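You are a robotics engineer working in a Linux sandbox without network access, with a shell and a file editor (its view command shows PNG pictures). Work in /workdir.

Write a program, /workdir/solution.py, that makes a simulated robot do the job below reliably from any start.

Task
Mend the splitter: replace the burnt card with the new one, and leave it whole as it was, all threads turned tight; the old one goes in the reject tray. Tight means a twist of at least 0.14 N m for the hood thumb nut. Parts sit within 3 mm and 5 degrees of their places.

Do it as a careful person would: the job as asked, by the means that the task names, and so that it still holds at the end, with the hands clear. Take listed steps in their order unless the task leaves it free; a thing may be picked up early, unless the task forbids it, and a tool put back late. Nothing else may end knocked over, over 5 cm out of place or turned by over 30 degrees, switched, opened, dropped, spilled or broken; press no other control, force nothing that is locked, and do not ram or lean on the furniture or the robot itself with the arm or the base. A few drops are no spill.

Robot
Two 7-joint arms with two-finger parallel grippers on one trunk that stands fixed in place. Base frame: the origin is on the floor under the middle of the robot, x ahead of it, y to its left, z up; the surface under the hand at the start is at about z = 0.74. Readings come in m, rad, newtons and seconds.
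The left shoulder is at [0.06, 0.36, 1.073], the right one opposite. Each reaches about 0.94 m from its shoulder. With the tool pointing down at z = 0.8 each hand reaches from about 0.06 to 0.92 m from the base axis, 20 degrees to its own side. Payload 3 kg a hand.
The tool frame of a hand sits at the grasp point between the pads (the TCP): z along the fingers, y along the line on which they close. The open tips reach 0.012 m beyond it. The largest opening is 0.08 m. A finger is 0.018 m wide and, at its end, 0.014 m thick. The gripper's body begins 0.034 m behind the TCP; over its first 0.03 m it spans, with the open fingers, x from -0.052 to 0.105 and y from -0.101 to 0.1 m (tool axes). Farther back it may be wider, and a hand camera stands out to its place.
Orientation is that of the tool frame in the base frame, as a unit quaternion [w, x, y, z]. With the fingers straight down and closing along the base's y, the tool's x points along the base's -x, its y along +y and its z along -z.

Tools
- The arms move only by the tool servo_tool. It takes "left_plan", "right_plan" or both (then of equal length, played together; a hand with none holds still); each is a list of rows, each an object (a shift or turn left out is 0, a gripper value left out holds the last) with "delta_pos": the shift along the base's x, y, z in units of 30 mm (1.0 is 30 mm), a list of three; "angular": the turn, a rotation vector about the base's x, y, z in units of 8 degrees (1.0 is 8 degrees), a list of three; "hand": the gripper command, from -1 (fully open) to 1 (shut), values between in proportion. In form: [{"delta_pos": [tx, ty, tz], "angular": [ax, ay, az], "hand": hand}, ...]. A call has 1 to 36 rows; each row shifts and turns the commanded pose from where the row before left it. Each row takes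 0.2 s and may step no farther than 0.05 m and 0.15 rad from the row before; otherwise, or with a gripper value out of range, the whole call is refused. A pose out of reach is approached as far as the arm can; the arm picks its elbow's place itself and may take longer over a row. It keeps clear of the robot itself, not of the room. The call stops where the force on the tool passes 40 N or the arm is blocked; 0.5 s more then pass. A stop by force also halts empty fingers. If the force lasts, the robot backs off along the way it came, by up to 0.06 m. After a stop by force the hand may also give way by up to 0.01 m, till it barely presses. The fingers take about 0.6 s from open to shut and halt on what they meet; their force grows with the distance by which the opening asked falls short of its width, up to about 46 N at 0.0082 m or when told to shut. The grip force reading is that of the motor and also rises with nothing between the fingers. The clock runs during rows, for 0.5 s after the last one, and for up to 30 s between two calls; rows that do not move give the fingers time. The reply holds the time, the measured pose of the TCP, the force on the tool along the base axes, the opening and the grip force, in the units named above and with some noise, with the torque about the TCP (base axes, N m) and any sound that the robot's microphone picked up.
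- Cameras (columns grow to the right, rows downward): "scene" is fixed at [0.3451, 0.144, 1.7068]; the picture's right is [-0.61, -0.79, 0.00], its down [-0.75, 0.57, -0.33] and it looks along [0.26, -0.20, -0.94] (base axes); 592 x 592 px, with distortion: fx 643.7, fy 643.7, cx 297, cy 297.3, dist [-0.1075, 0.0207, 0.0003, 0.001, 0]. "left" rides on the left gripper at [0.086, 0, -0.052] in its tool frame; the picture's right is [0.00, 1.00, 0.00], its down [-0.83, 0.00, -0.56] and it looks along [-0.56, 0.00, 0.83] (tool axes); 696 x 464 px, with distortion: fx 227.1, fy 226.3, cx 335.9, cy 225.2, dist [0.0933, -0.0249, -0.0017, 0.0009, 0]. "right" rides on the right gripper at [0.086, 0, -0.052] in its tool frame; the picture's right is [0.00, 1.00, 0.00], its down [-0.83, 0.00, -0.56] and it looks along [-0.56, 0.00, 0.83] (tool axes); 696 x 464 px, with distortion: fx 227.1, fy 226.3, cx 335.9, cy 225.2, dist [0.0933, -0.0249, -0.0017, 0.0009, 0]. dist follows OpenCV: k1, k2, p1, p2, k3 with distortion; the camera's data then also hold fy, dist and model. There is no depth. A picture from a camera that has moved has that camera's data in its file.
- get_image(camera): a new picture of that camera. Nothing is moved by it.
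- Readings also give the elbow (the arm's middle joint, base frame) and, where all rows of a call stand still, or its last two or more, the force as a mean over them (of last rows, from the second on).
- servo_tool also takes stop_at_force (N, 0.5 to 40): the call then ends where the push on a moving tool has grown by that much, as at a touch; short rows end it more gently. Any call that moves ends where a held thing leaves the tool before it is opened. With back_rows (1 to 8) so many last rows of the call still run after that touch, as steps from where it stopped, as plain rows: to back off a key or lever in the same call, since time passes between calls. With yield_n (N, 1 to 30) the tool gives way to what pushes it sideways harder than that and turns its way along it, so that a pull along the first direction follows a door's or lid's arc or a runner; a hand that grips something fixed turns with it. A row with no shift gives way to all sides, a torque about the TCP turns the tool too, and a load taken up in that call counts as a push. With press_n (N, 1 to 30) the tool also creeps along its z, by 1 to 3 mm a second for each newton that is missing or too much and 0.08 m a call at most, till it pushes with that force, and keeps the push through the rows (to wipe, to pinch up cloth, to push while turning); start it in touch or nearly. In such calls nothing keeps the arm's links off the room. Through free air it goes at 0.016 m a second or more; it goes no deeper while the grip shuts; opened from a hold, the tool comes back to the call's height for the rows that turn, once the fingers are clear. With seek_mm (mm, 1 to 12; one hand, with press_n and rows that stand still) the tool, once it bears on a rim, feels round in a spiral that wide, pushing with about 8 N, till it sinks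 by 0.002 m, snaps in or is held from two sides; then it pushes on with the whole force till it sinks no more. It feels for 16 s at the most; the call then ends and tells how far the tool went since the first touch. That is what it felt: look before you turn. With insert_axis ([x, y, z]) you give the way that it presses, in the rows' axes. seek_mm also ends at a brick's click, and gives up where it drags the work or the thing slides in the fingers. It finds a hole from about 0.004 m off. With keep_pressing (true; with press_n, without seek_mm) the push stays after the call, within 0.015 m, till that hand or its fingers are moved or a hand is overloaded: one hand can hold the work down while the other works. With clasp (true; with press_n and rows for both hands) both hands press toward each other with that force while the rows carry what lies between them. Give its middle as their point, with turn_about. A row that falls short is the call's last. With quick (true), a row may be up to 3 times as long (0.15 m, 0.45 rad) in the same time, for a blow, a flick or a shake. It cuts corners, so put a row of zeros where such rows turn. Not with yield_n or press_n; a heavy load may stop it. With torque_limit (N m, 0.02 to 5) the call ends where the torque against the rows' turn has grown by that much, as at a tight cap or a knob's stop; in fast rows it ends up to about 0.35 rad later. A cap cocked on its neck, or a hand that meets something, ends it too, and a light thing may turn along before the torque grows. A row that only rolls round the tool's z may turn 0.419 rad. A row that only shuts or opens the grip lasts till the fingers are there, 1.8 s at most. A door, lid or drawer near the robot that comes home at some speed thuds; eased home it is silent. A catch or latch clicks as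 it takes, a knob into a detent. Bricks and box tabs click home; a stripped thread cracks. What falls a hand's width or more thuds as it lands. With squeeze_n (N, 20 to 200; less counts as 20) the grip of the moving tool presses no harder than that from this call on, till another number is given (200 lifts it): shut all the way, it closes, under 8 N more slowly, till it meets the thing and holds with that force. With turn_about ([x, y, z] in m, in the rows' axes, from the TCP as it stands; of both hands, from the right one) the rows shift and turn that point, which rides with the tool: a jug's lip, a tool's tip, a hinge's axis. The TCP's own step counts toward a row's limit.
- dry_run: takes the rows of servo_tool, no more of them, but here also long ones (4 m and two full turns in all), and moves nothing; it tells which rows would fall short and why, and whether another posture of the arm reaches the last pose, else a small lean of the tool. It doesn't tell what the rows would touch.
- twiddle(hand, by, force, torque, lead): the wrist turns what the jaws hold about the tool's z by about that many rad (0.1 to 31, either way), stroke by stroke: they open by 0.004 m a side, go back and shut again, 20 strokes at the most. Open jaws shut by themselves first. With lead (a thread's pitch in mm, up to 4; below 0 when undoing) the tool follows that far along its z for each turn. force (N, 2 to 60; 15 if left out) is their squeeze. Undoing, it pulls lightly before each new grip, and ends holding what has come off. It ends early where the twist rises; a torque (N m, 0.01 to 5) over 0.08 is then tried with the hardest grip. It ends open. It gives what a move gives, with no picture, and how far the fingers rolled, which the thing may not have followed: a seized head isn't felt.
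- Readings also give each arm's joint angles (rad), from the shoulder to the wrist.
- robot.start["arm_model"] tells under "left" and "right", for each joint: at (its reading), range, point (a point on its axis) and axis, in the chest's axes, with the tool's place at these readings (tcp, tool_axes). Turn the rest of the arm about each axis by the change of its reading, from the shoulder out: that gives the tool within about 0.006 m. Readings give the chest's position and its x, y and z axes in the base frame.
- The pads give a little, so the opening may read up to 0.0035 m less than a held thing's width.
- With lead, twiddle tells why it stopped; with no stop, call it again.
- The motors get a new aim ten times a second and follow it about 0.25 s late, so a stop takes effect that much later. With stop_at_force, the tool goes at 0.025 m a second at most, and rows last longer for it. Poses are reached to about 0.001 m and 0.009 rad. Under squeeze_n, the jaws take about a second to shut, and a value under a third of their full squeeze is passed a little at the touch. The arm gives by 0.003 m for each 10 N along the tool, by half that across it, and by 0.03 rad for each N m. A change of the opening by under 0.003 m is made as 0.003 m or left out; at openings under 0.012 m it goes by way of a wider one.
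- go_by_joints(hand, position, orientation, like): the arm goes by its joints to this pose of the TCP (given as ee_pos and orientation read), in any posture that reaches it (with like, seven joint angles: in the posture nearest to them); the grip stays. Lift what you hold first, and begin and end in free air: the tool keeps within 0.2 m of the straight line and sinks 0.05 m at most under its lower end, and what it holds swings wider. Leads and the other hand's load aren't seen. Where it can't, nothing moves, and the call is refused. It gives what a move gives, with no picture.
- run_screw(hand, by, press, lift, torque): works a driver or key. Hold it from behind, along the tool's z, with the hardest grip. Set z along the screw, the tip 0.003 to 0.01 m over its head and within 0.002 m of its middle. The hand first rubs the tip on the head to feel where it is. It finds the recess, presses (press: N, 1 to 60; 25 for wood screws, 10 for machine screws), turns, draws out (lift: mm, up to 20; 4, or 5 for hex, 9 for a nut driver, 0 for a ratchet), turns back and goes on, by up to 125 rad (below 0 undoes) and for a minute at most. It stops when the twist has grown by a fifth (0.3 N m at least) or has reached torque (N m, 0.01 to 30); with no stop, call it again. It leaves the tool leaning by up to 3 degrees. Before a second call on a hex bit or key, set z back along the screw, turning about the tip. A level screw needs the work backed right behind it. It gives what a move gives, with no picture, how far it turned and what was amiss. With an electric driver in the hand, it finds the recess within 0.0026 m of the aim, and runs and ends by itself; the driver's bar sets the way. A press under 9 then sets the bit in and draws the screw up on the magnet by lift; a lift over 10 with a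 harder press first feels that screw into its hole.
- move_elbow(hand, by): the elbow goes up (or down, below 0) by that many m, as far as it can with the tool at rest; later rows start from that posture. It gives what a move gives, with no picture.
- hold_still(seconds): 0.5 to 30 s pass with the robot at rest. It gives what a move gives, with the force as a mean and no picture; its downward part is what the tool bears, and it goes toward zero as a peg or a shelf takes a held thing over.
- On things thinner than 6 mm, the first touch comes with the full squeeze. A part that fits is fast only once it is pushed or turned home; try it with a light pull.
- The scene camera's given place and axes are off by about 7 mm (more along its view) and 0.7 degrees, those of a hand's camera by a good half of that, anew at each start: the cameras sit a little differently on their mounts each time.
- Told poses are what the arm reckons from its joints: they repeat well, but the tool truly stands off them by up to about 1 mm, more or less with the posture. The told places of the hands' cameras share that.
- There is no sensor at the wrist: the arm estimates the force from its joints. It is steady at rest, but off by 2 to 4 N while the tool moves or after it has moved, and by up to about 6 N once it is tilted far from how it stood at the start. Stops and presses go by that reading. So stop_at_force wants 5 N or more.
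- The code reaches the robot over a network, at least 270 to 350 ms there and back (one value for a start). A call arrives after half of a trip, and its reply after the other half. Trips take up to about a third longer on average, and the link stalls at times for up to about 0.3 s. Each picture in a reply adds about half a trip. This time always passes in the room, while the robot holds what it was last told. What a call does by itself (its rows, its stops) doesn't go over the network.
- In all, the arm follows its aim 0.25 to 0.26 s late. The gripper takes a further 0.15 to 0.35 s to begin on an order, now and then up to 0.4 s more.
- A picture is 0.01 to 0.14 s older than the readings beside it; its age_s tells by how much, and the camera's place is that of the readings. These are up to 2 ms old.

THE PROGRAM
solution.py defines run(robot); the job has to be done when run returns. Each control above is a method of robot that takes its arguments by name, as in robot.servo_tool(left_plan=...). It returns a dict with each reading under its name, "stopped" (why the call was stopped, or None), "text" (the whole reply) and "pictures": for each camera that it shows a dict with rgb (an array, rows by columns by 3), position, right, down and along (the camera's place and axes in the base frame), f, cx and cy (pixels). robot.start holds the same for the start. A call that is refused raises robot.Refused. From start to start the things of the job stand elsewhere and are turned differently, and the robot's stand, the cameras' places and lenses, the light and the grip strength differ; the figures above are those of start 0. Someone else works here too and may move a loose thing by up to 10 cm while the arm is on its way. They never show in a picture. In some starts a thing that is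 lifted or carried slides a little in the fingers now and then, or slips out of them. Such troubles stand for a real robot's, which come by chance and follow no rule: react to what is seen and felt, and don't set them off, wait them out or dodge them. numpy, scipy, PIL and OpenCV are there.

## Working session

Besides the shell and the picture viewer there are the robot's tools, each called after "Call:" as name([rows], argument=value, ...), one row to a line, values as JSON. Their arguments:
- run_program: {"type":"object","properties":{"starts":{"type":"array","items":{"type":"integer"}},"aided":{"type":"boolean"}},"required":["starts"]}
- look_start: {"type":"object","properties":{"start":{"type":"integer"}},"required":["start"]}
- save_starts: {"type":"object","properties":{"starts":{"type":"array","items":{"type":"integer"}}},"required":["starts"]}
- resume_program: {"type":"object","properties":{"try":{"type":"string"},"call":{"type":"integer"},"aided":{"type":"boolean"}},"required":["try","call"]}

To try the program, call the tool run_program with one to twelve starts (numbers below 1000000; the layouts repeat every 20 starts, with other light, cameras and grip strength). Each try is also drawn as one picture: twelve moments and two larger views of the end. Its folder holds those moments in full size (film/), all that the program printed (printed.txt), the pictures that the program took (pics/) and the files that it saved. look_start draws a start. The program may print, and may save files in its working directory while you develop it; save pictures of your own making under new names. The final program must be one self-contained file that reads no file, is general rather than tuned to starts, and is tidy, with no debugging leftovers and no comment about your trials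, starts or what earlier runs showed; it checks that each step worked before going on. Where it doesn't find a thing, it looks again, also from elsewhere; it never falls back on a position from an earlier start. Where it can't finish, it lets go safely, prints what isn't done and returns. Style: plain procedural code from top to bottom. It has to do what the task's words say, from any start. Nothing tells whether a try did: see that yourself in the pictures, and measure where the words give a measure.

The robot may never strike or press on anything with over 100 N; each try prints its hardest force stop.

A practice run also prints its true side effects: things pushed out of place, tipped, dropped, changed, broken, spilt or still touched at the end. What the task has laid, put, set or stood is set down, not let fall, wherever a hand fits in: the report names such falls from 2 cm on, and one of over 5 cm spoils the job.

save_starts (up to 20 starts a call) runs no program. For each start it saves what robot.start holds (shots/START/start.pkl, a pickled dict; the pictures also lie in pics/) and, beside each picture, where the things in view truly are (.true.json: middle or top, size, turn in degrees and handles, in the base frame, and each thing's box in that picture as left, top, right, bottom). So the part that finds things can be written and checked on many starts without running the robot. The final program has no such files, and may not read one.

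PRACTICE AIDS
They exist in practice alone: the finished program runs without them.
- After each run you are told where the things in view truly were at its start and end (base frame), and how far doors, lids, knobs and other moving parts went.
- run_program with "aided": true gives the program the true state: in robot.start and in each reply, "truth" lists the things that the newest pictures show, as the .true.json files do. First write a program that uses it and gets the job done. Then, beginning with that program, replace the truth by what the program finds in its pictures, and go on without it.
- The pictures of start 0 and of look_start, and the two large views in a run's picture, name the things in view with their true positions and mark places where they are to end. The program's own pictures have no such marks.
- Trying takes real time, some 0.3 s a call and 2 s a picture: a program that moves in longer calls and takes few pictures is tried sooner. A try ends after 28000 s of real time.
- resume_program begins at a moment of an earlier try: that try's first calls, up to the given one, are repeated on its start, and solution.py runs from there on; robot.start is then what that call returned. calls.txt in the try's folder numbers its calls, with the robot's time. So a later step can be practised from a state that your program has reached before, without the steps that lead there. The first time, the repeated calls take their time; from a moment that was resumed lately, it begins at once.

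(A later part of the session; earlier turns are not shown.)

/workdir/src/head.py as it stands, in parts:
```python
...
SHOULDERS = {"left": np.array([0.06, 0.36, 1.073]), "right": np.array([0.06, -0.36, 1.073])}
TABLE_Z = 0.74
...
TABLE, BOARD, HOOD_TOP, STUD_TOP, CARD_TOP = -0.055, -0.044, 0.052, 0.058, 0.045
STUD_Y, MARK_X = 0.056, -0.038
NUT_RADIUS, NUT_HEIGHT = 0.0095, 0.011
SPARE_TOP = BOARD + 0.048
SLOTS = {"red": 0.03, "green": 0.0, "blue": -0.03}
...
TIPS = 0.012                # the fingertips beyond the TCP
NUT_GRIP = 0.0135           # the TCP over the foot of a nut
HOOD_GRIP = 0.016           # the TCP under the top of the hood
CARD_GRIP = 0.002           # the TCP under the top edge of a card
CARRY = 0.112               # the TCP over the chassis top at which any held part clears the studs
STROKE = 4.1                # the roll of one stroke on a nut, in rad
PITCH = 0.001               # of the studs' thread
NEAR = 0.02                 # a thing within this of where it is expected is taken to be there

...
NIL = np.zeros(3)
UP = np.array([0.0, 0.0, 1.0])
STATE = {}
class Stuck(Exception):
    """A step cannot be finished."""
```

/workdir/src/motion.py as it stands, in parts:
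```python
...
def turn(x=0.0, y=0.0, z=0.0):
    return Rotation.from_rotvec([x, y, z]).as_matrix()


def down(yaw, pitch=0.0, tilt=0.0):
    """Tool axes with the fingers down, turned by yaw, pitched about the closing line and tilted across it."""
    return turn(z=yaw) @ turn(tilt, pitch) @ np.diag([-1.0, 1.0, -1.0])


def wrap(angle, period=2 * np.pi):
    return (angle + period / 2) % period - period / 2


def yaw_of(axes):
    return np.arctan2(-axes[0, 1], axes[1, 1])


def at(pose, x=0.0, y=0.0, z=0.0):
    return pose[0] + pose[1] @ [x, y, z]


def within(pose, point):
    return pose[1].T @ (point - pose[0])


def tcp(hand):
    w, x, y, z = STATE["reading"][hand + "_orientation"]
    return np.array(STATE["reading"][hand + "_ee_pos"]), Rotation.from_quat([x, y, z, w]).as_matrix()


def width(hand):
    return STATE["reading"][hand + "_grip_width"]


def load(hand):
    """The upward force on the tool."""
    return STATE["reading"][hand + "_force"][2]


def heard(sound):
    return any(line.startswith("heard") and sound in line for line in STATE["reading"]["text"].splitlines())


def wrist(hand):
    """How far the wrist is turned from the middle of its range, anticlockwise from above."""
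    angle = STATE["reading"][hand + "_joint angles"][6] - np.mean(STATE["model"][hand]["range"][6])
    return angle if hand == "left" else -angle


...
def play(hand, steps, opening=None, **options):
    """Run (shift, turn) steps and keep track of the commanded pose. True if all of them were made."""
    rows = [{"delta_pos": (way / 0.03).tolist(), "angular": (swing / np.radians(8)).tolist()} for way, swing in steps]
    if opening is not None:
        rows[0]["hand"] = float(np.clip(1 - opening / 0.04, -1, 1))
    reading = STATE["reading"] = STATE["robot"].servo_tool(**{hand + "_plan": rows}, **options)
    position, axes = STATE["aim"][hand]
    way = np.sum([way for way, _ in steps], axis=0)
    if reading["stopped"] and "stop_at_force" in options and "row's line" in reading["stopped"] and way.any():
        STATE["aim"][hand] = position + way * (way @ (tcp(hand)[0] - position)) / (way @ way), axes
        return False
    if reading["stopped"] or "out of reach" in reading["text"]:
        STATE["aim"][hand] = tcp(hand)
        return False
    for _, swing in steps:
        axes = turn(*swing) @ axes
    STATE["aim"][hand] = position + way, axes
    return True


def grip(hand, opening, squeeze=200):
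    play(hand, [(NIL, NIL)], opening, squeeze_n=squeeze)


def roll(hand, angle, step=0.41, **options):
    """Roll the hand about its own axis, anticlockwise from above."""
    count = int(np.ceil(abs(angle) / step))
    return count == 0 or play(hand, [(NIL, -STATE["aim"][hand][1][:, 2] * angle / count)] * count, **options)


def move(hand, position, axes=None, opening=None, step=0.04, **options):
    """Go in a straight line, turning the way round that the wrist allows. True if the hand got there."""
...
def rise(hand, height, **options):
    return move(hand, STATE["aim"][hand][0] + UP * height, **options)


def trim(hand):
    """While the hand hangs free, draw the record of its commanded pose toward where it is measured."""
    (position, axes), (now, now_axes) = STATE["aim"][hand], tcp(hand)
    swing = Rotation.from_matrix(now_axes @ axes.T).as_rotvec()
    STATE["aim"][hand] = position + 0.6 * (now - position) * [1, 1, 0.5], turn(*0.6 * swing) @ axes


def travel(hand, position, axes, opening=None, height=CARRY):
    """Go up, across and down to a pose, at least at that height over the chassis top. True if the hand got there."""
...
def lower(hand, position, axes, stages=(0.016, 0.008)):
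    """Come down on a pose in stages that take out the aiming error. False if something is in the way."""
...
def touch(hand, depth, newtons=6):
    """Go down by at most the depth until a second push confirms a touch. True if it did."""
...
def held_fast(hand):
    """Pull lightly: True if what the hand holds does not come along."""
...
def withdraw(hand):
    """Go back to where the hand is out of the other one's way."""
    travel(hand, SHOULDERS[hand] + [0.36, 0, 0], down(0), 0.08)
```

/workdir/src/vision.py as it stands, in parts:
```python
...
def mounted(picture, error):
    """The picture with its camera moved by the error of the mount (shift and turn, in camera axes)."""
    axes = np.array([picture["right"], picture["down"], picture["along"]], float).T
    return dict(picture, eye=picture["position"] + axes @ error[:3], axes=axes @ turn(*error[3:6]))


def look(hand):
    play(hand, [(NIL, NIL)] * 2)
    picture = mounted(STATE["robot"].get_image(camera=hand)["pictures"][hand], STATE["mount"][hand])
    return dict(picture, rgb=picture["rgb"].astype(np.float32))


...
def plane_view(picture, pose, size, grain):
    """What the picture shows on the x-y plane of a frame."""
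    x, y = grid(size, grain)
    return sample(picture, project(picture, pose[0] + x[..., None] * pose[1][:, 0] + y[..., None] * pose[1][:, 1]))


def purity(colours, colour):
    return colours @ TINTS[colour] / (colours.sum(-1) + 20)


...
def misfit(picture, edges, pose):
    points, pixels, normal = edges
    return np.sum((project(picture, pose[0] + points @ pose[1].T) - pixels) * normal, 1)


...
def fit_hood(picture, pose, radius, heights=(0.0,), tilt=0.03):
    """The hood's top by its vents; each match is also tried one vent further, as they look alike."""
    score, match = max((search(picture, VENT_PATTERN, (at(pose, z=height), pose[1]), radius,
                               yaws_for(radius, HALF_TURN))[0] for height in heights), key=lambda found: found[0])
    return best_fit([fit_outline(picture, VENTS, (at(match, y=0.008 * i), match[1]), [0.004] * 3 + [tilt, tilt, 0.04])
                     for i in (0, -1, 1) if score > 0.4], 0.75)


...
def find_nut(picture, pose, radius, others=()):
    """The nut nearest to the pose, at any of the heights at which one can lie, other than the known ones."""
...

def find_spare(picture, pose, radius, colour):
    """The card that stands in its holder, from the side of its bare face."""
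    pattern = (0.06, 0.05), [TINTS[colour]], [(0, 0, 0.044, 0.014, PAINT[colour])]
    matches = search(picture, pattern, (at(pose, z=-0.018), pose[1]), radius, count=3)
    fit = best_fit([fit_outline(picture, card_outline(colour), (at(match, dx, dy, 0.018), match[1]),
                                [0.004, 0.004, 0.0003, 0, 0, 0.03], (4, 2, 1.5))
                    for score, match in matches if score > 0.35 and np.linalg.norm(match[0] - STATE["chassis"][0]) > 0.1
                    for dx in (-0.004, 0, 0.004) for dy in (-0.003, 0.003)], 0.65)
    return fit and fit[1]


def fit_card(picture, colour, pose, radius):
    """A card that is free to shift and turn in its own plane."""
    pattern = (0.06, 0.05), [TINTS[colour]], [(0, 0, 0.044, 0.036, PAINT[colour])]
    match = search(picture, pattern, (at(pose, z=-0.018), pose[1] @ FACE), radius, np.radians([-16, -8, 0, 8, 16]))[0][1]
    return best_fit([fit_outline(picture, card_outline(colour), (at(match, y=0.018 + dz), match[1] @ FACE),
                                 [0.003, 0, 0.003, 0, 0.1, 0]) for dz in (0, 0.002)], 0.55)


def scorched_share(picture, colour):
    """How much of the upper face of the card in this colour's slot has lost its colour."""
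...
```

```bash
cd /workdir && python - <<'E'
p='src/head.py'; s=open(p).read()
s=s.replace("NUT_RADIUS, NUT_HEIGHT = 0.0095, 0.011","NUT_RADIUS, NUT_HEIGHT = 0.0093, 0.0105")
s=s.replace('''PITCH = 0.001               # of the studs' thread
''','')
open(p,'w').write(s)
p='src/motion.py'; s=open(p).read()
s=s.replace('''def heard(sound):
    return any(line.startswith("heard") and sound in line for line in STATE["reading"]["text"].splitlines())
''','''def holds(hand, part):
    return THINNEST[part] < width(hand) < 0.07
''')
s=s.replace('''    position, axes = STATE["aim"][hand]
    way = np.sum''','''    STATE["sounds"] += "".join(line for line in reading["text"].splitlines() if line.startswith("heard"))
    position, axes = STATE["aim"][hand]
    way = np.sum''')
s=s.replace('''    if reading["stopped"] or "out of reach" in reading["text"]:
        STATE["aim"][hand] = tcp(hand)
        return False
''','''    if reading["stopped"] or "out of reach" in reading["text"] or "press_n" in options:
        STATE["aim"][hand] = tcp(hand)
        return False
''')
s=s.replace('''def roll(hand, angle, step=0.41, **options):
    """Roll the hand about its own axis, anticlockwise from above."""
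    count = int(np.ceil(abs(angle) / step))
    return count == 0 or play(hand, [(NIL, -STATE["aim"][hand][1][:, 2] * angle / count)] * count, **options)
''','''def roll(hand, angle, opening=None, step=0.41, **options):
    """Set the grip, then roll the hand about its own axis, anticlockwise from above."""
    count = int(abs(angle) / step) + 1
    steps = [(NIL, -STATE["aim"][hand][1][:, 2] * angle / count)] * count
    return play(hand, [(NIL, NIL)] + steps, opening, **options)
''')
s=s.replace('''def trim(hand):''','''def lift_clear(hand, height):
    """Rise off a contact; hanging free, the hand stands where it is commanded to."""
    rise(hand, height, step=0.005)
    STATE["aim"][hand] = tcp(hand)


def trim(hand):''')
open(p,'w').write(s)
p='src/head.py'; s=open(p).read()
s=s.replace('''NEAR = 0.02 ''','''THINNEST = {"nut": 0.008, "hood": 0.04, "card": 0.0001}     # the least opening on a part that is held
NEAR = 0.02 ''')
open(p,'w').write(s)
p='src/vision.py'; s=open(p).read()
s=s.replace('''    picture = mounted(STATE["robot"]''','''    trim(hand)
    picture = mounted(STATE["robot"]''')
open(p,'w').write(s)
E
cat > src/job.py <<'E'
# ---------------------------------------------------------------- finding things

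# A view is the TCP's x and y from a thing, its height over the chassis top and the hand's yaw.
QUARTER = np.pi / 2
SURVEY_VIEWS = [(-0.04, 0, 0.21, 0), (-0.04, 0.12, 0.21, 0), (-0.04, -0.12, 0.21, 0), (-0.15, 0, 0.21, 0),
                (-0.02, 0, 0.21, -QUARTER), (-0.02, 0, 0.21, QUARTER)]
CALIBRATION_VIEWS = [(0.01, 0.03, 0.135, 0), (-0.02, 0.08, 0.11, 0), (-0.02, -0.04, 0.11, 0), (0, 0, 0.11, 0.95),
                     (0, 0, 0.11, -QUARTER), (-0.01, 0, 0.12, -2.95)]


def facing(yaw=0.0, pitch=0.0, tilt=0.0):
    """Tool axes turned by yaw from square to the chassis."""
    return down(yaw_of(STATE["chassis"][1]) + yaw, pitch, tilt)


def on_chassis(x=0.0, y=0.0, z=0.0):
    return at(STATE["chassis"], x, y, z), STATE["chassis"][1]


def look_at(hand, point, view, opening=None):
    x, y, height, yaw = view
    position = np.append(point[:2], STATE["level"] + height) + STATE["chassis"][1] @ [x, y, 0]
    travel(hand, position, facing(yaw), opening)
    return look(hand)


def survey(hand, find, pose, radius=0.16):
    """Look for a thing from high up, from one place after another."""
    for view in SURVEY_VIEWS:
        found = find(look_at(hand, pose[0], view), pose, radius)
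        if found:
            return found
    return None


def locate(hand, name, find, pose, view, opening=None):
    """Find a thing from close by; if it is not at the pose, search for it and go there."""
    for _ in range(5):
        picture = look_at(hand, pose[0], view, opening)
        found = find(picture, pose, NEAR)
        if found and np.linalg.norm((found[0] - pose[0])[:2]) < NEAR:
            return found
        pose = found or find(picture, pose, 0.13) or survey(hand, find, pose)
        if pose is None:
            break
    raise Stuck(f"{name} is not to be found")


def sight_chassis(hand, view=(0, 0, CARRY, 0)):
    STATE["chassis"] = locate(hand, "the chassis", find_chassis, STATE["chassis"], view)


def feel_level():
    """Touch the hood, so that heights are known the way the arm tells them."""
    for _ in range(3):
        STATE["chassis"] = locate("left", "the splitter", find_splitter, STATE["chassis"], (0, 0, 0.14, 0), 0.02)
        travel("left", *[on_chassis(z=HOOD_TOP + TIPS + 0.018)[0], facing()])
        touched = touch("left", 0.035)
        level = tcp("left")[0][2] - TIPS - HOOD_TOP
        lift_clear("left", 0.015)
        if touched:
            STATE["level"] = STATE["chassis"][0][2] = level
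            return
    raise Stuck("the hood's top is not where it shows")


def calibrate(hand):
    """Find how the hand's camera sits on its mount, from the hood's vents seen from all round."""
    side = 1 if hand == "left" else -1

    def hood_at(unknowns):
        return at(hood, *unknowns[6:8]), hood[1] @ turn(z=unknowns[8])

    def errors(unknowns):
        return unknowns[9] + np.concatenate([misfit(mounted(picture, unknowns), fit[2], hood_at(unknowns))
                                             for picture, fit in fits])

    for _ in range(3):
        hood = on_chassis(z=HOOD_TOP)
        pictures = [look_at(hand, hood[0], (x, side * y, height, side * yaw), 0.08)
                    for x, y, height, yaw in CALIBRATION_VIEWS]
        fits = [(picture, fit_hood(picture, hood, NEAR, (-0.006, 0, 0.006))) for picture in pictures]
        fits = [(picture, fit) for picture, fit in fits if fit]
        if len(fits) >= 5:
            result = least_squares(errors, np.zeros(10), x_scale="jac", loss="soft_l1", f_scale=0.3)
            if np.percentile(np.abs(result.fun), 90) < 0.6:
                STATE["mount"][hand] = result.x[:6]
                STATE["chassis"] = at(hood_at(result.x), z=-HOOD_TOP), hood_at(result.x)[1]
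                return
        found = locate(hand, "the splitter", find_splitter, STATE["chassis"], (0, 0, 0.14, 0))
        STATE["chassis"] = np.append(found[0][:2], STATE["level"]), found[1]
    raise Stuck(f"the {hand} camera's views of the hood do not agree")


def free_spots(wishes):
    """For each (x, y, size x, size y) in the chassis frame, the nearest bare place on the board."""
    shifts = sorted(((x, y) for x in np.arange(-0.1, 0.021, 0.01) for y in np.arange(-0.02, 0.101, 0.01)),
                    key=lambda shift: np.hypot(*shift))
    for view in ((0.02, 0.23, 0.17, 0), (-0.04, 0.26, 0.21, 0)):
        picture, taken = look_at("left", STATE["chassis"][0], view), []
        for x, y, *size in wishes:
            for middle in np.array([x, y]) + shifts:
                apart = all(np.any(np.abs(middle - other) > (size + other_size) / 2) for other, other_size in taken)
                if apart and is_bare_board(picture, on_chassis(*middle, BOARD), size):
                    taken.append((middle, np.array(size)))
                    break
        if len(taken) == len(wishes):
            return [on_chassis(*middle, BOARD)[0] for middle, _ in taken]
    raise Stuck("there is no room on the board for the hood and the nuts")


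def set_down(hand, part, position, axes, opening):
    """Carry a part till the TCP is about at the position, feel for the ground and let go. False if it was lost."""
    travel(hand, position + UP * 0.02, axes)
    if not (holds(hand, part) and touch(hand, 0.04) and holds(hand, part)):
        return False
    grip(hand, opening)
    lift_clear(hand, 0.02)
    return True


# ---------------------------------------------------------------- the nuts

def stud(y, height):
    """The point on a stud's axis at this height over the hood."""
    return on_chassis(0, y, HOOD_TOP + height)[0]


def rewind(y, end):
    """Let go of a nut, roll back to one end of the stroke and centre on the stud."""
    roll("left", end * STROKE / 2 - wrist("left"), 0.03)
    trim("left")
    move("left", stud(y, NUT_GRIP + 0.001), down(yaw_of(STATE["aim"]["left"][1])))


def undo_nut(y):
    """Unscrew a nut; the hand ends up holding it."""
    for _ in range(3):
        sight_chassis("left")
        travel("left", stud(y, NUT_GRIP + 0.025), facing(-QUARTER), 0.034)
        if lower("left", stud(y, NUT_GRIP + 0.001), facing(-QUARTER), (0.014,)):
            break
    else:
        raise Stuck("the fingers do not go over a nut")
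    for _ in range(20):
        rewind(y, -1)
        roll("left", STROKE, 0, squeeze_n=200)
        if not holds("left", "nut") or not held_fast("left"):
            lift_clear("left", 0.012)
            return
    raise Stuck("a nut does not come off")


def pick_nut(point, others):
    """Pick up the loose nut that lies at the point or nearest to it."""
    nut = point, np.eye(3)
    for _ in range(4):
        nut = locate("left", "a nut", lambda *where: find_nut(*where, others), nut, (0, -0.08, CARRY, -QUARTER), 0.036)
        travel("left", nut[0] + UP * 0.04, facing(-QUARTER))
        if lower("left", nut[0] + UP * 0.02, facing(-QUARTER), (0.01,)) and touch("left", 0.03):
            rise("left", NUT_GRIP - TIPS)
            grip("left", 0)
            rise("left", 0.025, step=0.01)
            if holds("left", "nut"):
                return
        grip("left", 0.036)
    raise Stuck("a nut cannot be picked up")


def park_nut(spot, others):
    for _ in range(4):
        if not holds("left", "nut"):
            pick_nut(np.append(tcp("left")[0][:2], spot[2] + NUT_HEIGHT / 2), others)
        if set_down("left", "nut", spot + UP * NUT_GRIP, facing(-QUARTER), 0.034):
            return spot + UP * NUT_HEIGHT / 2
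    raise Stuck("a nut cannot be put aside")


def start_nut(y, nudge):
    """Set the held nut on its stud and turn it till the thread has it."""
    sight_chassis("left")
    axes = down(yaw_of(tcp("left")[1]) + 1.6 - wrist("left"))
    over = stud(y, STUD_TOP - HOOD_TOP + NUT_GRIP + 0.008) + nudge
    travel("left", over + UP * 0.016, axes)
    trim("left")
    lower("left", over, axes, (0.008,))
    if holds("left", "nut") and touch("left", 0.012):
        roll("left", -3.6, step=0.3, press_n=4)
        if holds("left", "nut") and held_fast("left"):
            return True
    lift_clear("left", 0.012)
    return False


def is_tight(y):
    """Turn a nut till a limited grip slips on it, then see that a firm grip meets the twist."""
    rewind(y, 0.5)
    roll("left", -1.2, 0, 0.1, squeeze_n=NUT_SQUEEZE)
    grip("left", 0.03)
    return not roll("left", -0.7, 0, 0.04, squeeze_n=200, torque_limit=NUT_TORQUE)


def nut_gap(y):
    """How high a nut stands over the hood, felt with the fingertips."""
    grip("left", 0.03)
    lift_clear("left", 0.016)
    grip("left", 0.004)
    move("left", stud(y, NUT_HEIGHT + TIPS + 0.007))
    touch("left", 0.012)
    gap = tcp("left")[0][2] - stud(y, NUT_HEIGHT + TIPS)[2]
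    lift_clear("left", 0.012)
    return gap


def fit_nut(y, point, others):
    for x_nudge, y_nudge in ((0, 0), (0, 0), (1, 0), (-1, 0), (0, 1), (0, -1)):
        if not holds("left", "nut"):
            pick_nut(point, others)
        if start_nut(y, 0.001 * np.array([x_nudge, y_nudge, 0])):
            break
        point = np.append(tcp("left")[0][:2], point[2])
    else:
        raise Stuck("a nut does not take the thread")
    for stroke in range(16):
        rewind(y, 1)
        free = roll("left", -STROKE, 0, squeeze_n=NUT_SQUEEZE, torque_limit=NUT_TORQUE)
        if (not free or stroke >= 7) and is_tight(y):
            if nut_gap(y) < 0.0018:
                return
            travel("left", stud(y, NUT_GRIP + 0.025), facing(-QUARTER), 0.034, 0)
            lower("left", stud(y, NUT_GRIP + 0.001), facing(-QUARTER))
    raise Stuck("a nut does not come tight on the hood")


# ---------------------------------------------------------------- the hood

def pick_hood(hood):
    """Lift the hood from the pose, or from wherever it has got to."""
    for _ in range(4):
        hood = locate("left", "the hood", find_hood, hood, (0, 0, CARRY, -QUARTER), 0.08)
        axes = facing(wrap(yaw_of(hood[1]) - yaw_of(STATE["chassis"][1]), np.pi) - QUARTER)
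        travel("left", hood[0] + UP * 0.025, axes)
        if lower("left", hood[0] - UP * HOOD_GRIP, axes, (0.032,)):
            grip("left", 0)
            if holds("left", "hood"):
                rise("left", STATE["level"] + CARRY - tcp("left")[0][2], step=0.01)
            if holds("left", "hood"):
                return
        grip("left", 0.08)
    raise Stuck("the hood cannot be lifted")


def park_hood(spot):
    hood = on_chassis(z=HOOD_TOP)
    for _ in range(4):
        pick_hood(hood)
        if set_down("left", "hood", spot + UP * (HOOD_TOP - HOOD_GRIP), facing(-QUARTER), 0.08):
            return spot + UP * HOOD_TOP, STATE["chassis"][1]
        hood = np.append(tcp("left")[0][:2], spot[2] + HOOD_TOP), hood[1]
    raise Stuck("the hood cannot be put aside")


def lower_hood(nudge):
    """Bring the held hood down over the studs. True if it rests on the chassis."""
    sight_chassis("left", (-0.15, 0, CARRY, -QUARTER))
    travel("left", on_chassis(z=CARRY)[0], facing(-QUARTER))
    picture, hand = look("left"), tcp("left")
    fit = fit_hood(picture, (hand[0] + UP * HOOD_GRIP, STATE["chassis"][1]), 0.015, (-0.012, -0.006, 0))
    if not (fit and holds("left", "hood")):
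        return False
    axes = STATE["chassis"][1] @ fit[1][1].T @ hand[1]
    seated = on_chassis(*nudge, HOOD_TOP)[0] - axes @ within(hand, fit[1][0])
    lower("left", seated + UP * 0.012, axes, (0.056,))
    if touch("left", 0.02, 8) and tcp("left")[0][2] < seated[2] + 0.008:
        return True
    lift_clear("left", STATE["level"] + CARRY - tcp("left")[0][2])
    return False


def refit_hood(hood):
    for x_nudge, y_nudge in ((0, 0), (0, 0), (1, 0), (-1, 0), (0, 1), (0, -1)):
        if not holds("left", "hood"):
            pick_hood(hood)
        if lower_hood((0.001 * x_nudge, 0.001 * y_nudge)):
            grip("left", 0.08)
            lift_clear("left", 0.03)
            hood = locate("left", "the hood", find_hood, on_chassis(z=HOOD_TOP), (0, 0, CARRY, -QUARTER))
            if np.linalg.norm(within(STATE["chassis"], hood[0]) - UP * HOOD_TOP) < 0.003:
                return
        else:
            hood = np.append(tcp("left")[0][:2], hood[0][2]), hood[1]
    raise Stuck("the hood does not go over the studs")


# ---------------------------------------------------------------- the cards

def burnt_colour():
    """Which slot holds the scorched card."""
    for view in ((0, 0, CARRY, -QUARTER), (-0.03, 0.02, CARRY, -QUARTER), (0.03, -0.02, CARRY, -QUARTER)):
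        picture = look_at("left", STATE["chassis"][0], view)
        shares = sorted((np.nan_to_num(scorched_share(picture, colour)), colour) for colour in SLOTS)
        if shares[-1][0] > 0.15 + 2 * shares[-2][0]:
            return shares[-1][1]
    raise Stuck("no card shows a burn")


def pull_card(colour):
    for _ in range(4):
        sight_chassis("right")
        hold = on_chassis(0, SLOTS[colour], CARD_TOP - CARD_GRIP)[0]
        travel("right", hold + UP * 0.03, facing(), 0.014)
        if lower("right", hold, facing(), (0.02, 0.008)):
            grip("right", 0)
            before = load("right")
            rise("right", 0.012, step=0.003)
            if load("right") < before - 9:
                touch("right", 0.014)
            else:
                rise("right", STATE["level"] + CARRY - tcp("right")[0][2], step=0.015)
                if holds("right", "card"):
                    return
        grip("right", 0.014)
    raise Stuck("the burnt card does not come out")


def discard_card(colour):
    """Stand the held card in the tray on a slant and let it sink over a finger."""
    tray, lean = on_chassis(0, -0.22, BOARD + 0.011), facing(tilt=0.4)
    for _ in range(4):
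        tray = locate("right", "the reject tray", find_tray, tray, (0.03, 0, CARRY, 0))
        travel("right", tray[0] + UP * 0.05, lean)
        if not holds("right", "card"):
            break
        if touch("right", 0.04) and is_tray_floor(look("right"), tray):
            grip("right", 0.02)
            move("right", at((tcp("right")[0], STATE["chassis"][1]), 0, -0.018, -0.014), step=0.004, stop_at_force=6)
            lift_clear("right", 0.03)
            break
        lift_clear("right", 0.03)
    tray = locate("right", "the reject tray", find_tray, tray, (0.05, 0, CARRY, 0))
    if not tray_has_card(look("right"), tray):
        raise Stuck("the burnt card is not in the tray")


def pick_spare(colour):
    spare = on_chassis(0, -0.15, SPARE_TOP)
    for _ in range(4):
        spare = locate("right", "the new card", lambda *where: find_spare(*where, colour), spare,
                       (0.01, 0.06, CARRY, 0), 0.014)
        axes = down(yaw_of(spare[1]))
        travel("right", spare[0] + UP * 0.03, axes)
        if lower("right", spare[0] - UP * CARD_GRIP, axes, (0.02, 0.008)):
            grip("right", 0)
            rise("right", 0.03, step=0.008)
            if holds("right", "card"):
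                return
        grip("right", 0.014)
    raise Stuck("the new card cannot be picked up")


def aim_card(colour):
    """The TCP pose that seats the held card: the left camera compares it with a card that is in place."""
    neighbour = next(other for other in SLOTS if other != colour)
    for x in (0, -0.02, 0.02):
        travel("left", on_chassis(x, 0.19, 0.135)[0], facing(-QUARTER, -0.35))
        picture, hand = look("left"), tcp("right")
        upright = hand[1] @ down(0).T
        card = fit_card(picture, colour, (hand[0] + UP * CARD_GRIP, upright), 0.015)
        placed = fit_card(picture, neighbour, on_chassis(0, SLOTS[neighbour], CARD_TOP), 0.008)
        if card and placed:
            axes = STATE["chassis"][1] @ card[1][1].T @ hand[1]
            slot = on_chassis(within(STATE["chassis"], placed[1][0])[0], SLOTS[colour], CARD_TOP)[0]
            return slot - axes @ within(hand, card[1][0]), axes
    raise Stuck("the new card does not show in the fingers")


def seat_card(colour):
    for x_nudge, y_nudge in ((0, 0), (0, 0), (0, -1), (0, 1), (1, 0), (-1, 0), (0, -2), (0, 2)):
        if not holds("right", "card"):
            pick_spare(colour)
        sight_chassis("right", (0, SLOTS[colour], CARRY, 0))
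        if not holds("right", "card"):
            continue
        seated, axes = aim_card(colour)
        seated += STATE["chassis"][1] @ [0.0005 * x_nudge, 0.0005 * y_nudge, 0]
        STATE["sounds"] = ""
        move("right", seated + UP * 0.04, axes, step=0.015)
        trim("right")
        lower("right", seated + UP * 0.011, axes, (0.016, 0.007))
        touch("right", 0.013)
        on_rim = tcp("right")[0][2] > seated[2] + 0.004
        play("right", [(NIL, NIL)] * 2, press_n=28, **({"seek_mm": 2} if on_rim else {}))
        if "snap" in STATE["sounds"]:
            grip("right", 0.014)
            lift_clear("right", 0.025)
            if "pop" in STATE["sounds"].split("snap")[-1]:
                break
            return
        lift_clear("right", 0.02)
    raise Stuck("the new card does not snap into its slot")


# ---------------------------------------------------------------- the job

def let_go():
    """Lower whatever a hand still holds till it rests, open the hand and take it away."""
    for hand in SHOULDERS:
        if STATE["reading"][hand + "_grasp_force"] > 10 and holds(hand, "card"):
            touch(hand, tcp(hand)[0][2] - TABLE_Z - TIPS)
        grip(hand, min(width(hand) + 0.014, 0.08))
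        withdraw(hand)


def mend(to_do):
    """Do the job and strike each step off the list when it is done."""
    withdraw("right")
    splitter = survey("left", find_splitter, STATE["chassis"], 0.3)
    if splitter is None:
        raise Stuck("the splitter is not to be found")
    STATE["chassis"] = splitter
    feel_level()
    calibrate("left")
    *nut_spots, hood_spot = free_spots([(-0.06, 0.17, 0.04, 0.04), (-0.06, 0.24, 0.04, 0.04), (0.02, 0.24, 0.1, 0.15)])
    withdraw("left")
    calibrate("right")
    withdraw("right")

    nuts = []
    for y, spot in zip((STUD_Y, -STUD_Y), nut_spots):
        undo_nut(y)
        nuts.append(park_nut(spot, nuts + [stud(-STUD_Y, 0)] * (y > 0)))
    hood = park_hood(hood_spot)
    to_do.remove("open the splitter")

    sight_chassis("left")
    colour = burnt_colour()
    withdraw("left")
    pull_card(colour)
    discard_card(colour)
    to_do.remove("put the burnt card in the reject tray")
    seat_card(colour)
    withdraw("right")
    to_do.remove("seat the new card")

    refit_hood(hood)
    to_do.remove("refit the hood")
    fit_nut(STUD_Y, nuts[0], [])
    fit_nut(-STUD_Y, nuts[1], [stud(STUD_Y, 0)])
    withdraw("left")
    to_do.remove("tighten the nuts")


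def run(robot):
    level = TABLE_Z - TABLE
    STATE.update(robot=robot, reading=robot.start, model=robot.start["arm_model"], sounds="", level=level,
                 chassis=(np.array([0.55, 0.0, level]), np.eye(3)), mount={hand: np.zeros(6) for hand in SHOULDERS})
    STATE["aim"] = {hand: tcp(hand) for hand in SHOULDERS}
    to_do = ["open the splitter", "put the burnt card in the reject tray", "seat the new card", "refit the hood",
             "tighten the nuts"]
    try:
        mend(to_do)
        print("The splitter is mended.")
    except (Stuck, robot.Refused) as trouble:
        print(f"Stopped: {trouble}. Not done: {'; '.join(to_do)}.")
        let_go()
E
python - <<'E'
p='/workdir/src/head.py'; s=open(p).read()
s=s.replace('''THINNEST =''','''NUT_SQUEEZE = 32            # a grip, in N, that slips on a nut at about twice the twist that counts as tight
NUT_TORQUE = 0.3
THINNEST =''')
open(p,'w').write(s)
p='/workdir/src/vision.py'; s=open(p).read()
s=s.replace('''def find_spare(''','''def is_tray_floor(picture, tray):
    return np.mean(purity(plane_view(picture, tray, (0.06, 0.06), 0.002), "red") > 0.33) > 0.4


def tray_has_card(picture, tray):
    return np.mean(purity(plane_view(picture, tray, (0.07, 0.07), 0.002), "red") < 0.15) > 0.08


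def is_bare_board(picture, pose, size):
    view = cv2.blur(plane_view(picture, pose, size, 0.002), (3, 3))
    return np.all(purity(view, "blue") > 0.07)


def find_spare(''')
open(p,'w').write(s)
E
cat > dev/hook.py <<'E'


# ================================================================ DEV HOOK
import pickle, time as _time
np.set_printoptions(suppress=True,linewidth=220,precision=2)
DEV={'n':0,'truth':None,'depth':0}
def log(*a):
    with open('log.txt','a') as f: print(f"{STATE['reading']['time']:6.1f}",'  '*DEV['depth'],*a,file=f)
def _extra(r): return [l[:130] for l in r['text'].split('\n') if not l.startswith(('left_','right_','chest','time','left j','right j','stops so far'))]
def _fmt(x):
    if isinstance(x,tuple) and len(x)==2 and isinstance(x[1],np.ndarray) and x[1].shape==(3,3):
        R=x[1] if x[1][2,2]>0 else x[1]@down(0).T
        return f"{np.round(x[0]*1000,1)}r{np.round(np.degrees(Rotation.from_matrix(R).as_rotvec()),1)}"
    if isinstance(x,tuple) and len(x)==3 and isinstance(x[1],tuple): return f"{x[0]:.2f}:{_fmt(x[1])}"
    if isinstance(x,np.ndarray) and x.shape==(3,): return str(np.round(x*1000,1))
    if isinstance(x,(float,np.floating)): return f"{x:.4f}"
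    if isinstance(x,list): return '['+', '.join(_fmt(y) for y in x)+']'
    if isinstance(x,(str,bool,int,np.bool_,type(None))): return str(x)
    return '.'
def _st(h):
    r=STATE['reading']; return f"{h[0]} p={_fmt(tcp(h))} F={r[h+'_force']} Mz={r[h+'_moment'][2]} w={r[h+'_grip_width']} g={r[h+'_grasp_force']}"
class _Proxy:
    def __init__(s,r): s.r=r; s.start=r.start; s.Refused=r.Refused; s.calls=0
    def servo_tool(s,**k):
        s.calls+=1; return s.r.servo_tool(**k)
    def get_image(s,camera):
        s.calls+=1; r=s.r.get_image(camera=camera); DEV['n']+=1
        d=dict(r['pictures'][camera]); d.update(truth=r.get('truth'),cam=camera,mount=STATE['mount'].get(camera),level=STATE['level'],chassis=STATE['chassis'],tools={h:tcp(h) for h in SHOULDERS},ws={h:width(h) for h in SHOULDERS},call=s.calls)
        pickle.dump(d,open(f"snap_{DEV['n']:03d}.pkl",'wb'))
        pickle.dump({k:v for k,v in STATE.items() if k not in('robot','reading')},open(f"state_{s.calls:04d}.pkl",'wb'))
        out=[]
        seen=DEV.setdefault('seen',{})
        for t in (r.get('truth') or []):
            if 'centre' not in t or t['name'] in('repair board',): continue
            key=(t['name'],tuple(t['centre']),t['yaw'],t['tilt'])
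            if key in seen: continue
            seen[key]=1; txt=f"{t['name'].split()[-1] if t['name']!='burnt card' else 'BURNT'}{[round(c*1000) for c in t['centre']]}y{t['yaw']:.0f}t{t['tilt']}"
            for h in SHOULDERS:
                if np.linalg.norm(tcp(h)[0]-t['centre'])<0.035: txt+=f"(in {h[0]} {np.round(within(tcp(h),np.array(t['centre']))*1000,1)})"
            out.append(txt)
        log(f"pic {DEV['n']} call {s.calls} {camera}",*out)
        return r
_play=play
def play(hand,steps,opening=None,**o):
    ok=_play(hand,steps,opening,**o); e=_extra(STATE['reading'])
    e=[x for x in e if 'changed by as much as was asked' not in x or o.get('stop_at_force',0)>8]
    if e or 'press_n' in o or 'torque_limit' in o: log('EV',_st(hand),{k:v for k,v in o.items()},e)
    return ok
def _wrap(name,enter=False,state=None):
    f=globals()[name]
    def g(*a,**k):
        if enter: log('>',name,*[_fmt(x) for x in a],f"call {STATE['robot'].calls}"); DEV['depth']+=1
        try: r=f(*a,**k)
        finally: DEV['depth']-=enter
        h=state or (a[0] if a and isinstance(a[0],str) and a[0] in SHOULDERS else None)
        if name=='calibrate': log('mount',STATE['mount'][h][:3]*1000,np.degrees(STATE['mount'][h][3:]),_fmt(STATE['chassis']))
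        if name=='feel_level': log('level',STATE['level'])
        log('<' if enter else '=',name,*([] if enter else [_fmt(x) for x in a if isinstance(x,(str,float))]),'->',_fmt(r),_st(h) if h and name not in('locate','survey','calibrate') else '')
        return r
    globals()[name]=g
for _n in 'feel_level calibrate free_spots undo_nut pick_nut park_nut start_nut fit_nut pick_hood park_hood lower_hood refit_hood burnt_colour pull_card discard_card pick_spare aim_card seat_card let_go survey'.split():
    if _n in globals(): _wrap(_n,True,'right' if 'card' in _n or 'spare' in _n else None if _n in('calibrate','survey') else 'left')
for _n in 'locate touch held_fast lower set_down grip fit_card fit_hood scorched_share is_tray_floor tray_has_card'.split():
    if _n in globals(): _wrap(_n)
for _n in 'is_tight nut_gap'.split():
    if _n in globals(): _wrap(_n,False,'left')
_run=run
def run(robot):
    robot=_Proxy(robot); _run(robot)
    log('END calls',robot.calls)
    if robot.start.get('truth') is not None: robot.get_image('scene')
E
cat > dev/build.sh <<'E'
#!/bin/sh
cd /workdir
cat src/head.py src/motion.py src/vision.py src/job.py > solution.py
for f in "$@"; do cat dev/$f.py >> solution.py; done
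python -m py_compile solution.py && wc -l solution.py
E
chmod +x dev/build.sh; dev/build.sh hook; python -m pyflakes solution.py 2>&1 | head
```

```text
1020 solution.py
python3.13: No module named pyflakes
```

Call:
run_program(starts=[0,12,5,17], aided=true)

```text
start 0: the program ran to its end; ended at 553 s after 286 calls; force stops 0; side effects: none; picture: runs/016_start0/film.png
truly, at the start (base frame, m): card hood middle [0.615, 0.07, 0.821], turned -90.0 degrees; card middle [0.58, -0.093, 0.777], turned -90.0 degrees; hood thumb nut middle [0.615, 0.126, 0.852], turned -90.0 degrees; hood thumb nut middle [0.615, 0.014, 0.852], turned -90.0 degrees; reject tray top [0.655, -0.185, 0.755], turned -90.0 degrees; splitter chassis middle [0.613, 0.07, 0.802], turned -90.0 degrees; reject tray middle [0.655, -0.185, 0.762], turned -90.0 degrees; repair board middle [0.625, 0.07, 0.751], turned -90.0 degrees
truly, at the end (base frame, m): card hood middle [0.636, 0.31, 0.777], turned -90.0 degrees; card middle [0.615, 0.097, 0.819], turned -90.0 degrees; card middle [0.58, -0.093, 0.777], turned -90.0 degrees; card middle [0.615, 0.037, 0.819], turned -90.0 degrees; hood thumb nut middle [0.556, 0.24, 0.756], turned 81.0 degrees; hood thumb nut middle [0.556, 0.308, 0.756], turned 90.0 degrees; burnt card middle [0.656, -0.187, 0.757], turned 8.0 degrees; reject tray top [0.656, -0.185, 0.755], turned -90.0 degrees; reject tray middle [0.656, -0.185, 0.762], turned -90.0 degrees
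Stopped: the new card does not show in the fingers. Not done: seat the new card; refit the hood; tighten the nuts.

start 12: the program ran to its end; ended at 510 s after 252 calls; force stops 0; side effects: none; picture: runs/016_start12/film.png
truly, at the start (base frame, m): card hood middle [0.715, 0.07, 0.821], turned -90.0 degrees; card middle [0.68, -0.093, 0.777], turned -90.0 degrees; hood thumb nut middle [0.715, 0.126, 0.852], turned -90.0 degrees; hood thumb nut middle [0.715, 0.014, 0.852], turned -90.0 degrees; reject tray top [0.755, -0.185, 0.755], turned -90.0 degrees; reject tray middle [0.755, -0.185, 0.762], turned -90.0 degrees; splitter chassis middle [0.713, 0.07, 0.802], turned -90.0 degrees; repair board middle [0.725, 0.07, 0.751], turned -90.0 degrees
truly, at the end (base frame, m): card hood middle [0.735, 0.309, 0.777], turned -90.0 degrees; card middle [0.716, 0.097, 0.819], turned -90.0 degrees; card middle [0.681, -0.093, 0.777], turned -90.0 degrees; card middle [0.716, 0.037, 0.819], turned -90.0 degrees; hood thumb nut middle [0.656, 0.239, 0.756], turned 84.0 degrees; hood thumb nut middle [0.655, 0.309, 0.756], turned 92.0 degrees; burnt card middle [0.758, -0.191, 0.757], turned 7.0 degrees; reject tray top [0.756, -0.185, 0.755], turned -90.0 degrees
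Stopped: the new card does not show in the fingers. Not done: seat the new card; refit the hood; tighten the nuts.

start 5: the program ran to its end; ended at 501 s after 265 calls; force stops 0; side effects: none; picture: runs/016_start5/film.png
truly, at the start (base frame, m): card hood middle [0.615, 0.07, 0.821], turned -90.0 degrees; card middle [0.58, -0.093, 0.777], turned -90.0 degrees; hood thumb nut middle [0.615, 0.126, 0.852], turned -90.0 degrees; hood thumb nut middle [0.615, 0.014, 0.852], turned -90.0 degrees; reject tray top [0.574, -0.162, 0.755], turned 178.0 degrees; reject tray middle [0.574, -0.162, 0.762], turned 178.0 degrees; splitter chassis middle [0.613, 0.07, 0.802], turned -90.0 degrees; repair board middle [0.625, 0.07, 0.751], turned -90.0 degrees; splitter leaflet middle [0.862, 0.094, 0.873], turned -85.0 degrees
truly, at the end (base frame, m): card hood middle [0.635, 0.31, 0.777], turned -90.0 degrees; card middle [0.615, 0.097, 0.819], turned -90.0 degrees; card middle [0.58, -0.093, 0.777], turned -90.0 degrees; card middle [0.615, 0.037, 0.819], turned -90.0 degrees; hood thumb nut middle [0.556, 0.239, 0.756], turned 90.0 degrees; hood thumb nut middle [0.556, 0.31, 0.756], turned 94.0 degrees; burnt card middle [0.577, -0.169, 0.757], turned 8.0 degrees; reject tray top [0.574, -0.164, 0.755], turned 178.0 degrees; reject tray middle [0.574, -0.164, 0.762], turned 178.0 degrees
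Stopped: the new card does not show in the fingers. Not done: seat the new card; refit the hood; tighten the nuts.

start 17: the program ran to its end; ended at 488 s after 258 calls; force stops 0; side effects: none; picture: runs/016_start17/film.png
truly, at the start (base frame, m): card hood middle [0.665, 0.07, 0.821], turned -90.0 degrees; card middle [0.63, -0.093, 0.777], turned -90.0 degrees; hood thumb nut middle [0.665, 0.126, 0.852], turned -90.0 degrees; hood thumb nut middle [0.665, 0.014, 0.852], turned -90.0 degrees; reject tray top [0.598, -0.163, 0.755], turned 179.0 degrees; reject tray middle [0.598, -0.163, 0.762], turned 179.0 degrees; splitter chassis middle [0.663, 0.07, 0.802], turned -90.0 degrees; repair board middle [0.675, 0.07, 0.751], turned -90.0 degrees; splitter leaflet middle [0.918, 0.097, 0.873], turned -95.0 degrees
truly, at the end (base frame, m): card hood middle [0.686, 0.312, 0.777], turned -90.0 degrees; card middle [0.665, 0.097, 0.819], turned -90.0 degrees; card middle [0.63, -0.093, 0.777], turned -90.0 degrees; card middle [0.665, 0.037, 0.819], turned -90.0 degrees; hood thumb nut middle [0.606, 0.24, 0.756], turned 84.0 degrees; hood thumb nut middle [0.606, 0.309, 0.756], turned 91.0 degrees; burnt card middle [0.601, -0.17, 0.757], turned 9.0 degrees; reject tray top [0.598, -0.165, 0.755], turned 180.0 degrees; reject tray middle [0.598, -0.165, 0.762], turned 180.0 degrees
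Stopped: the new card does not show in the fingers. Not done: seat the new card; refit the hood; tighten the nuts.
```

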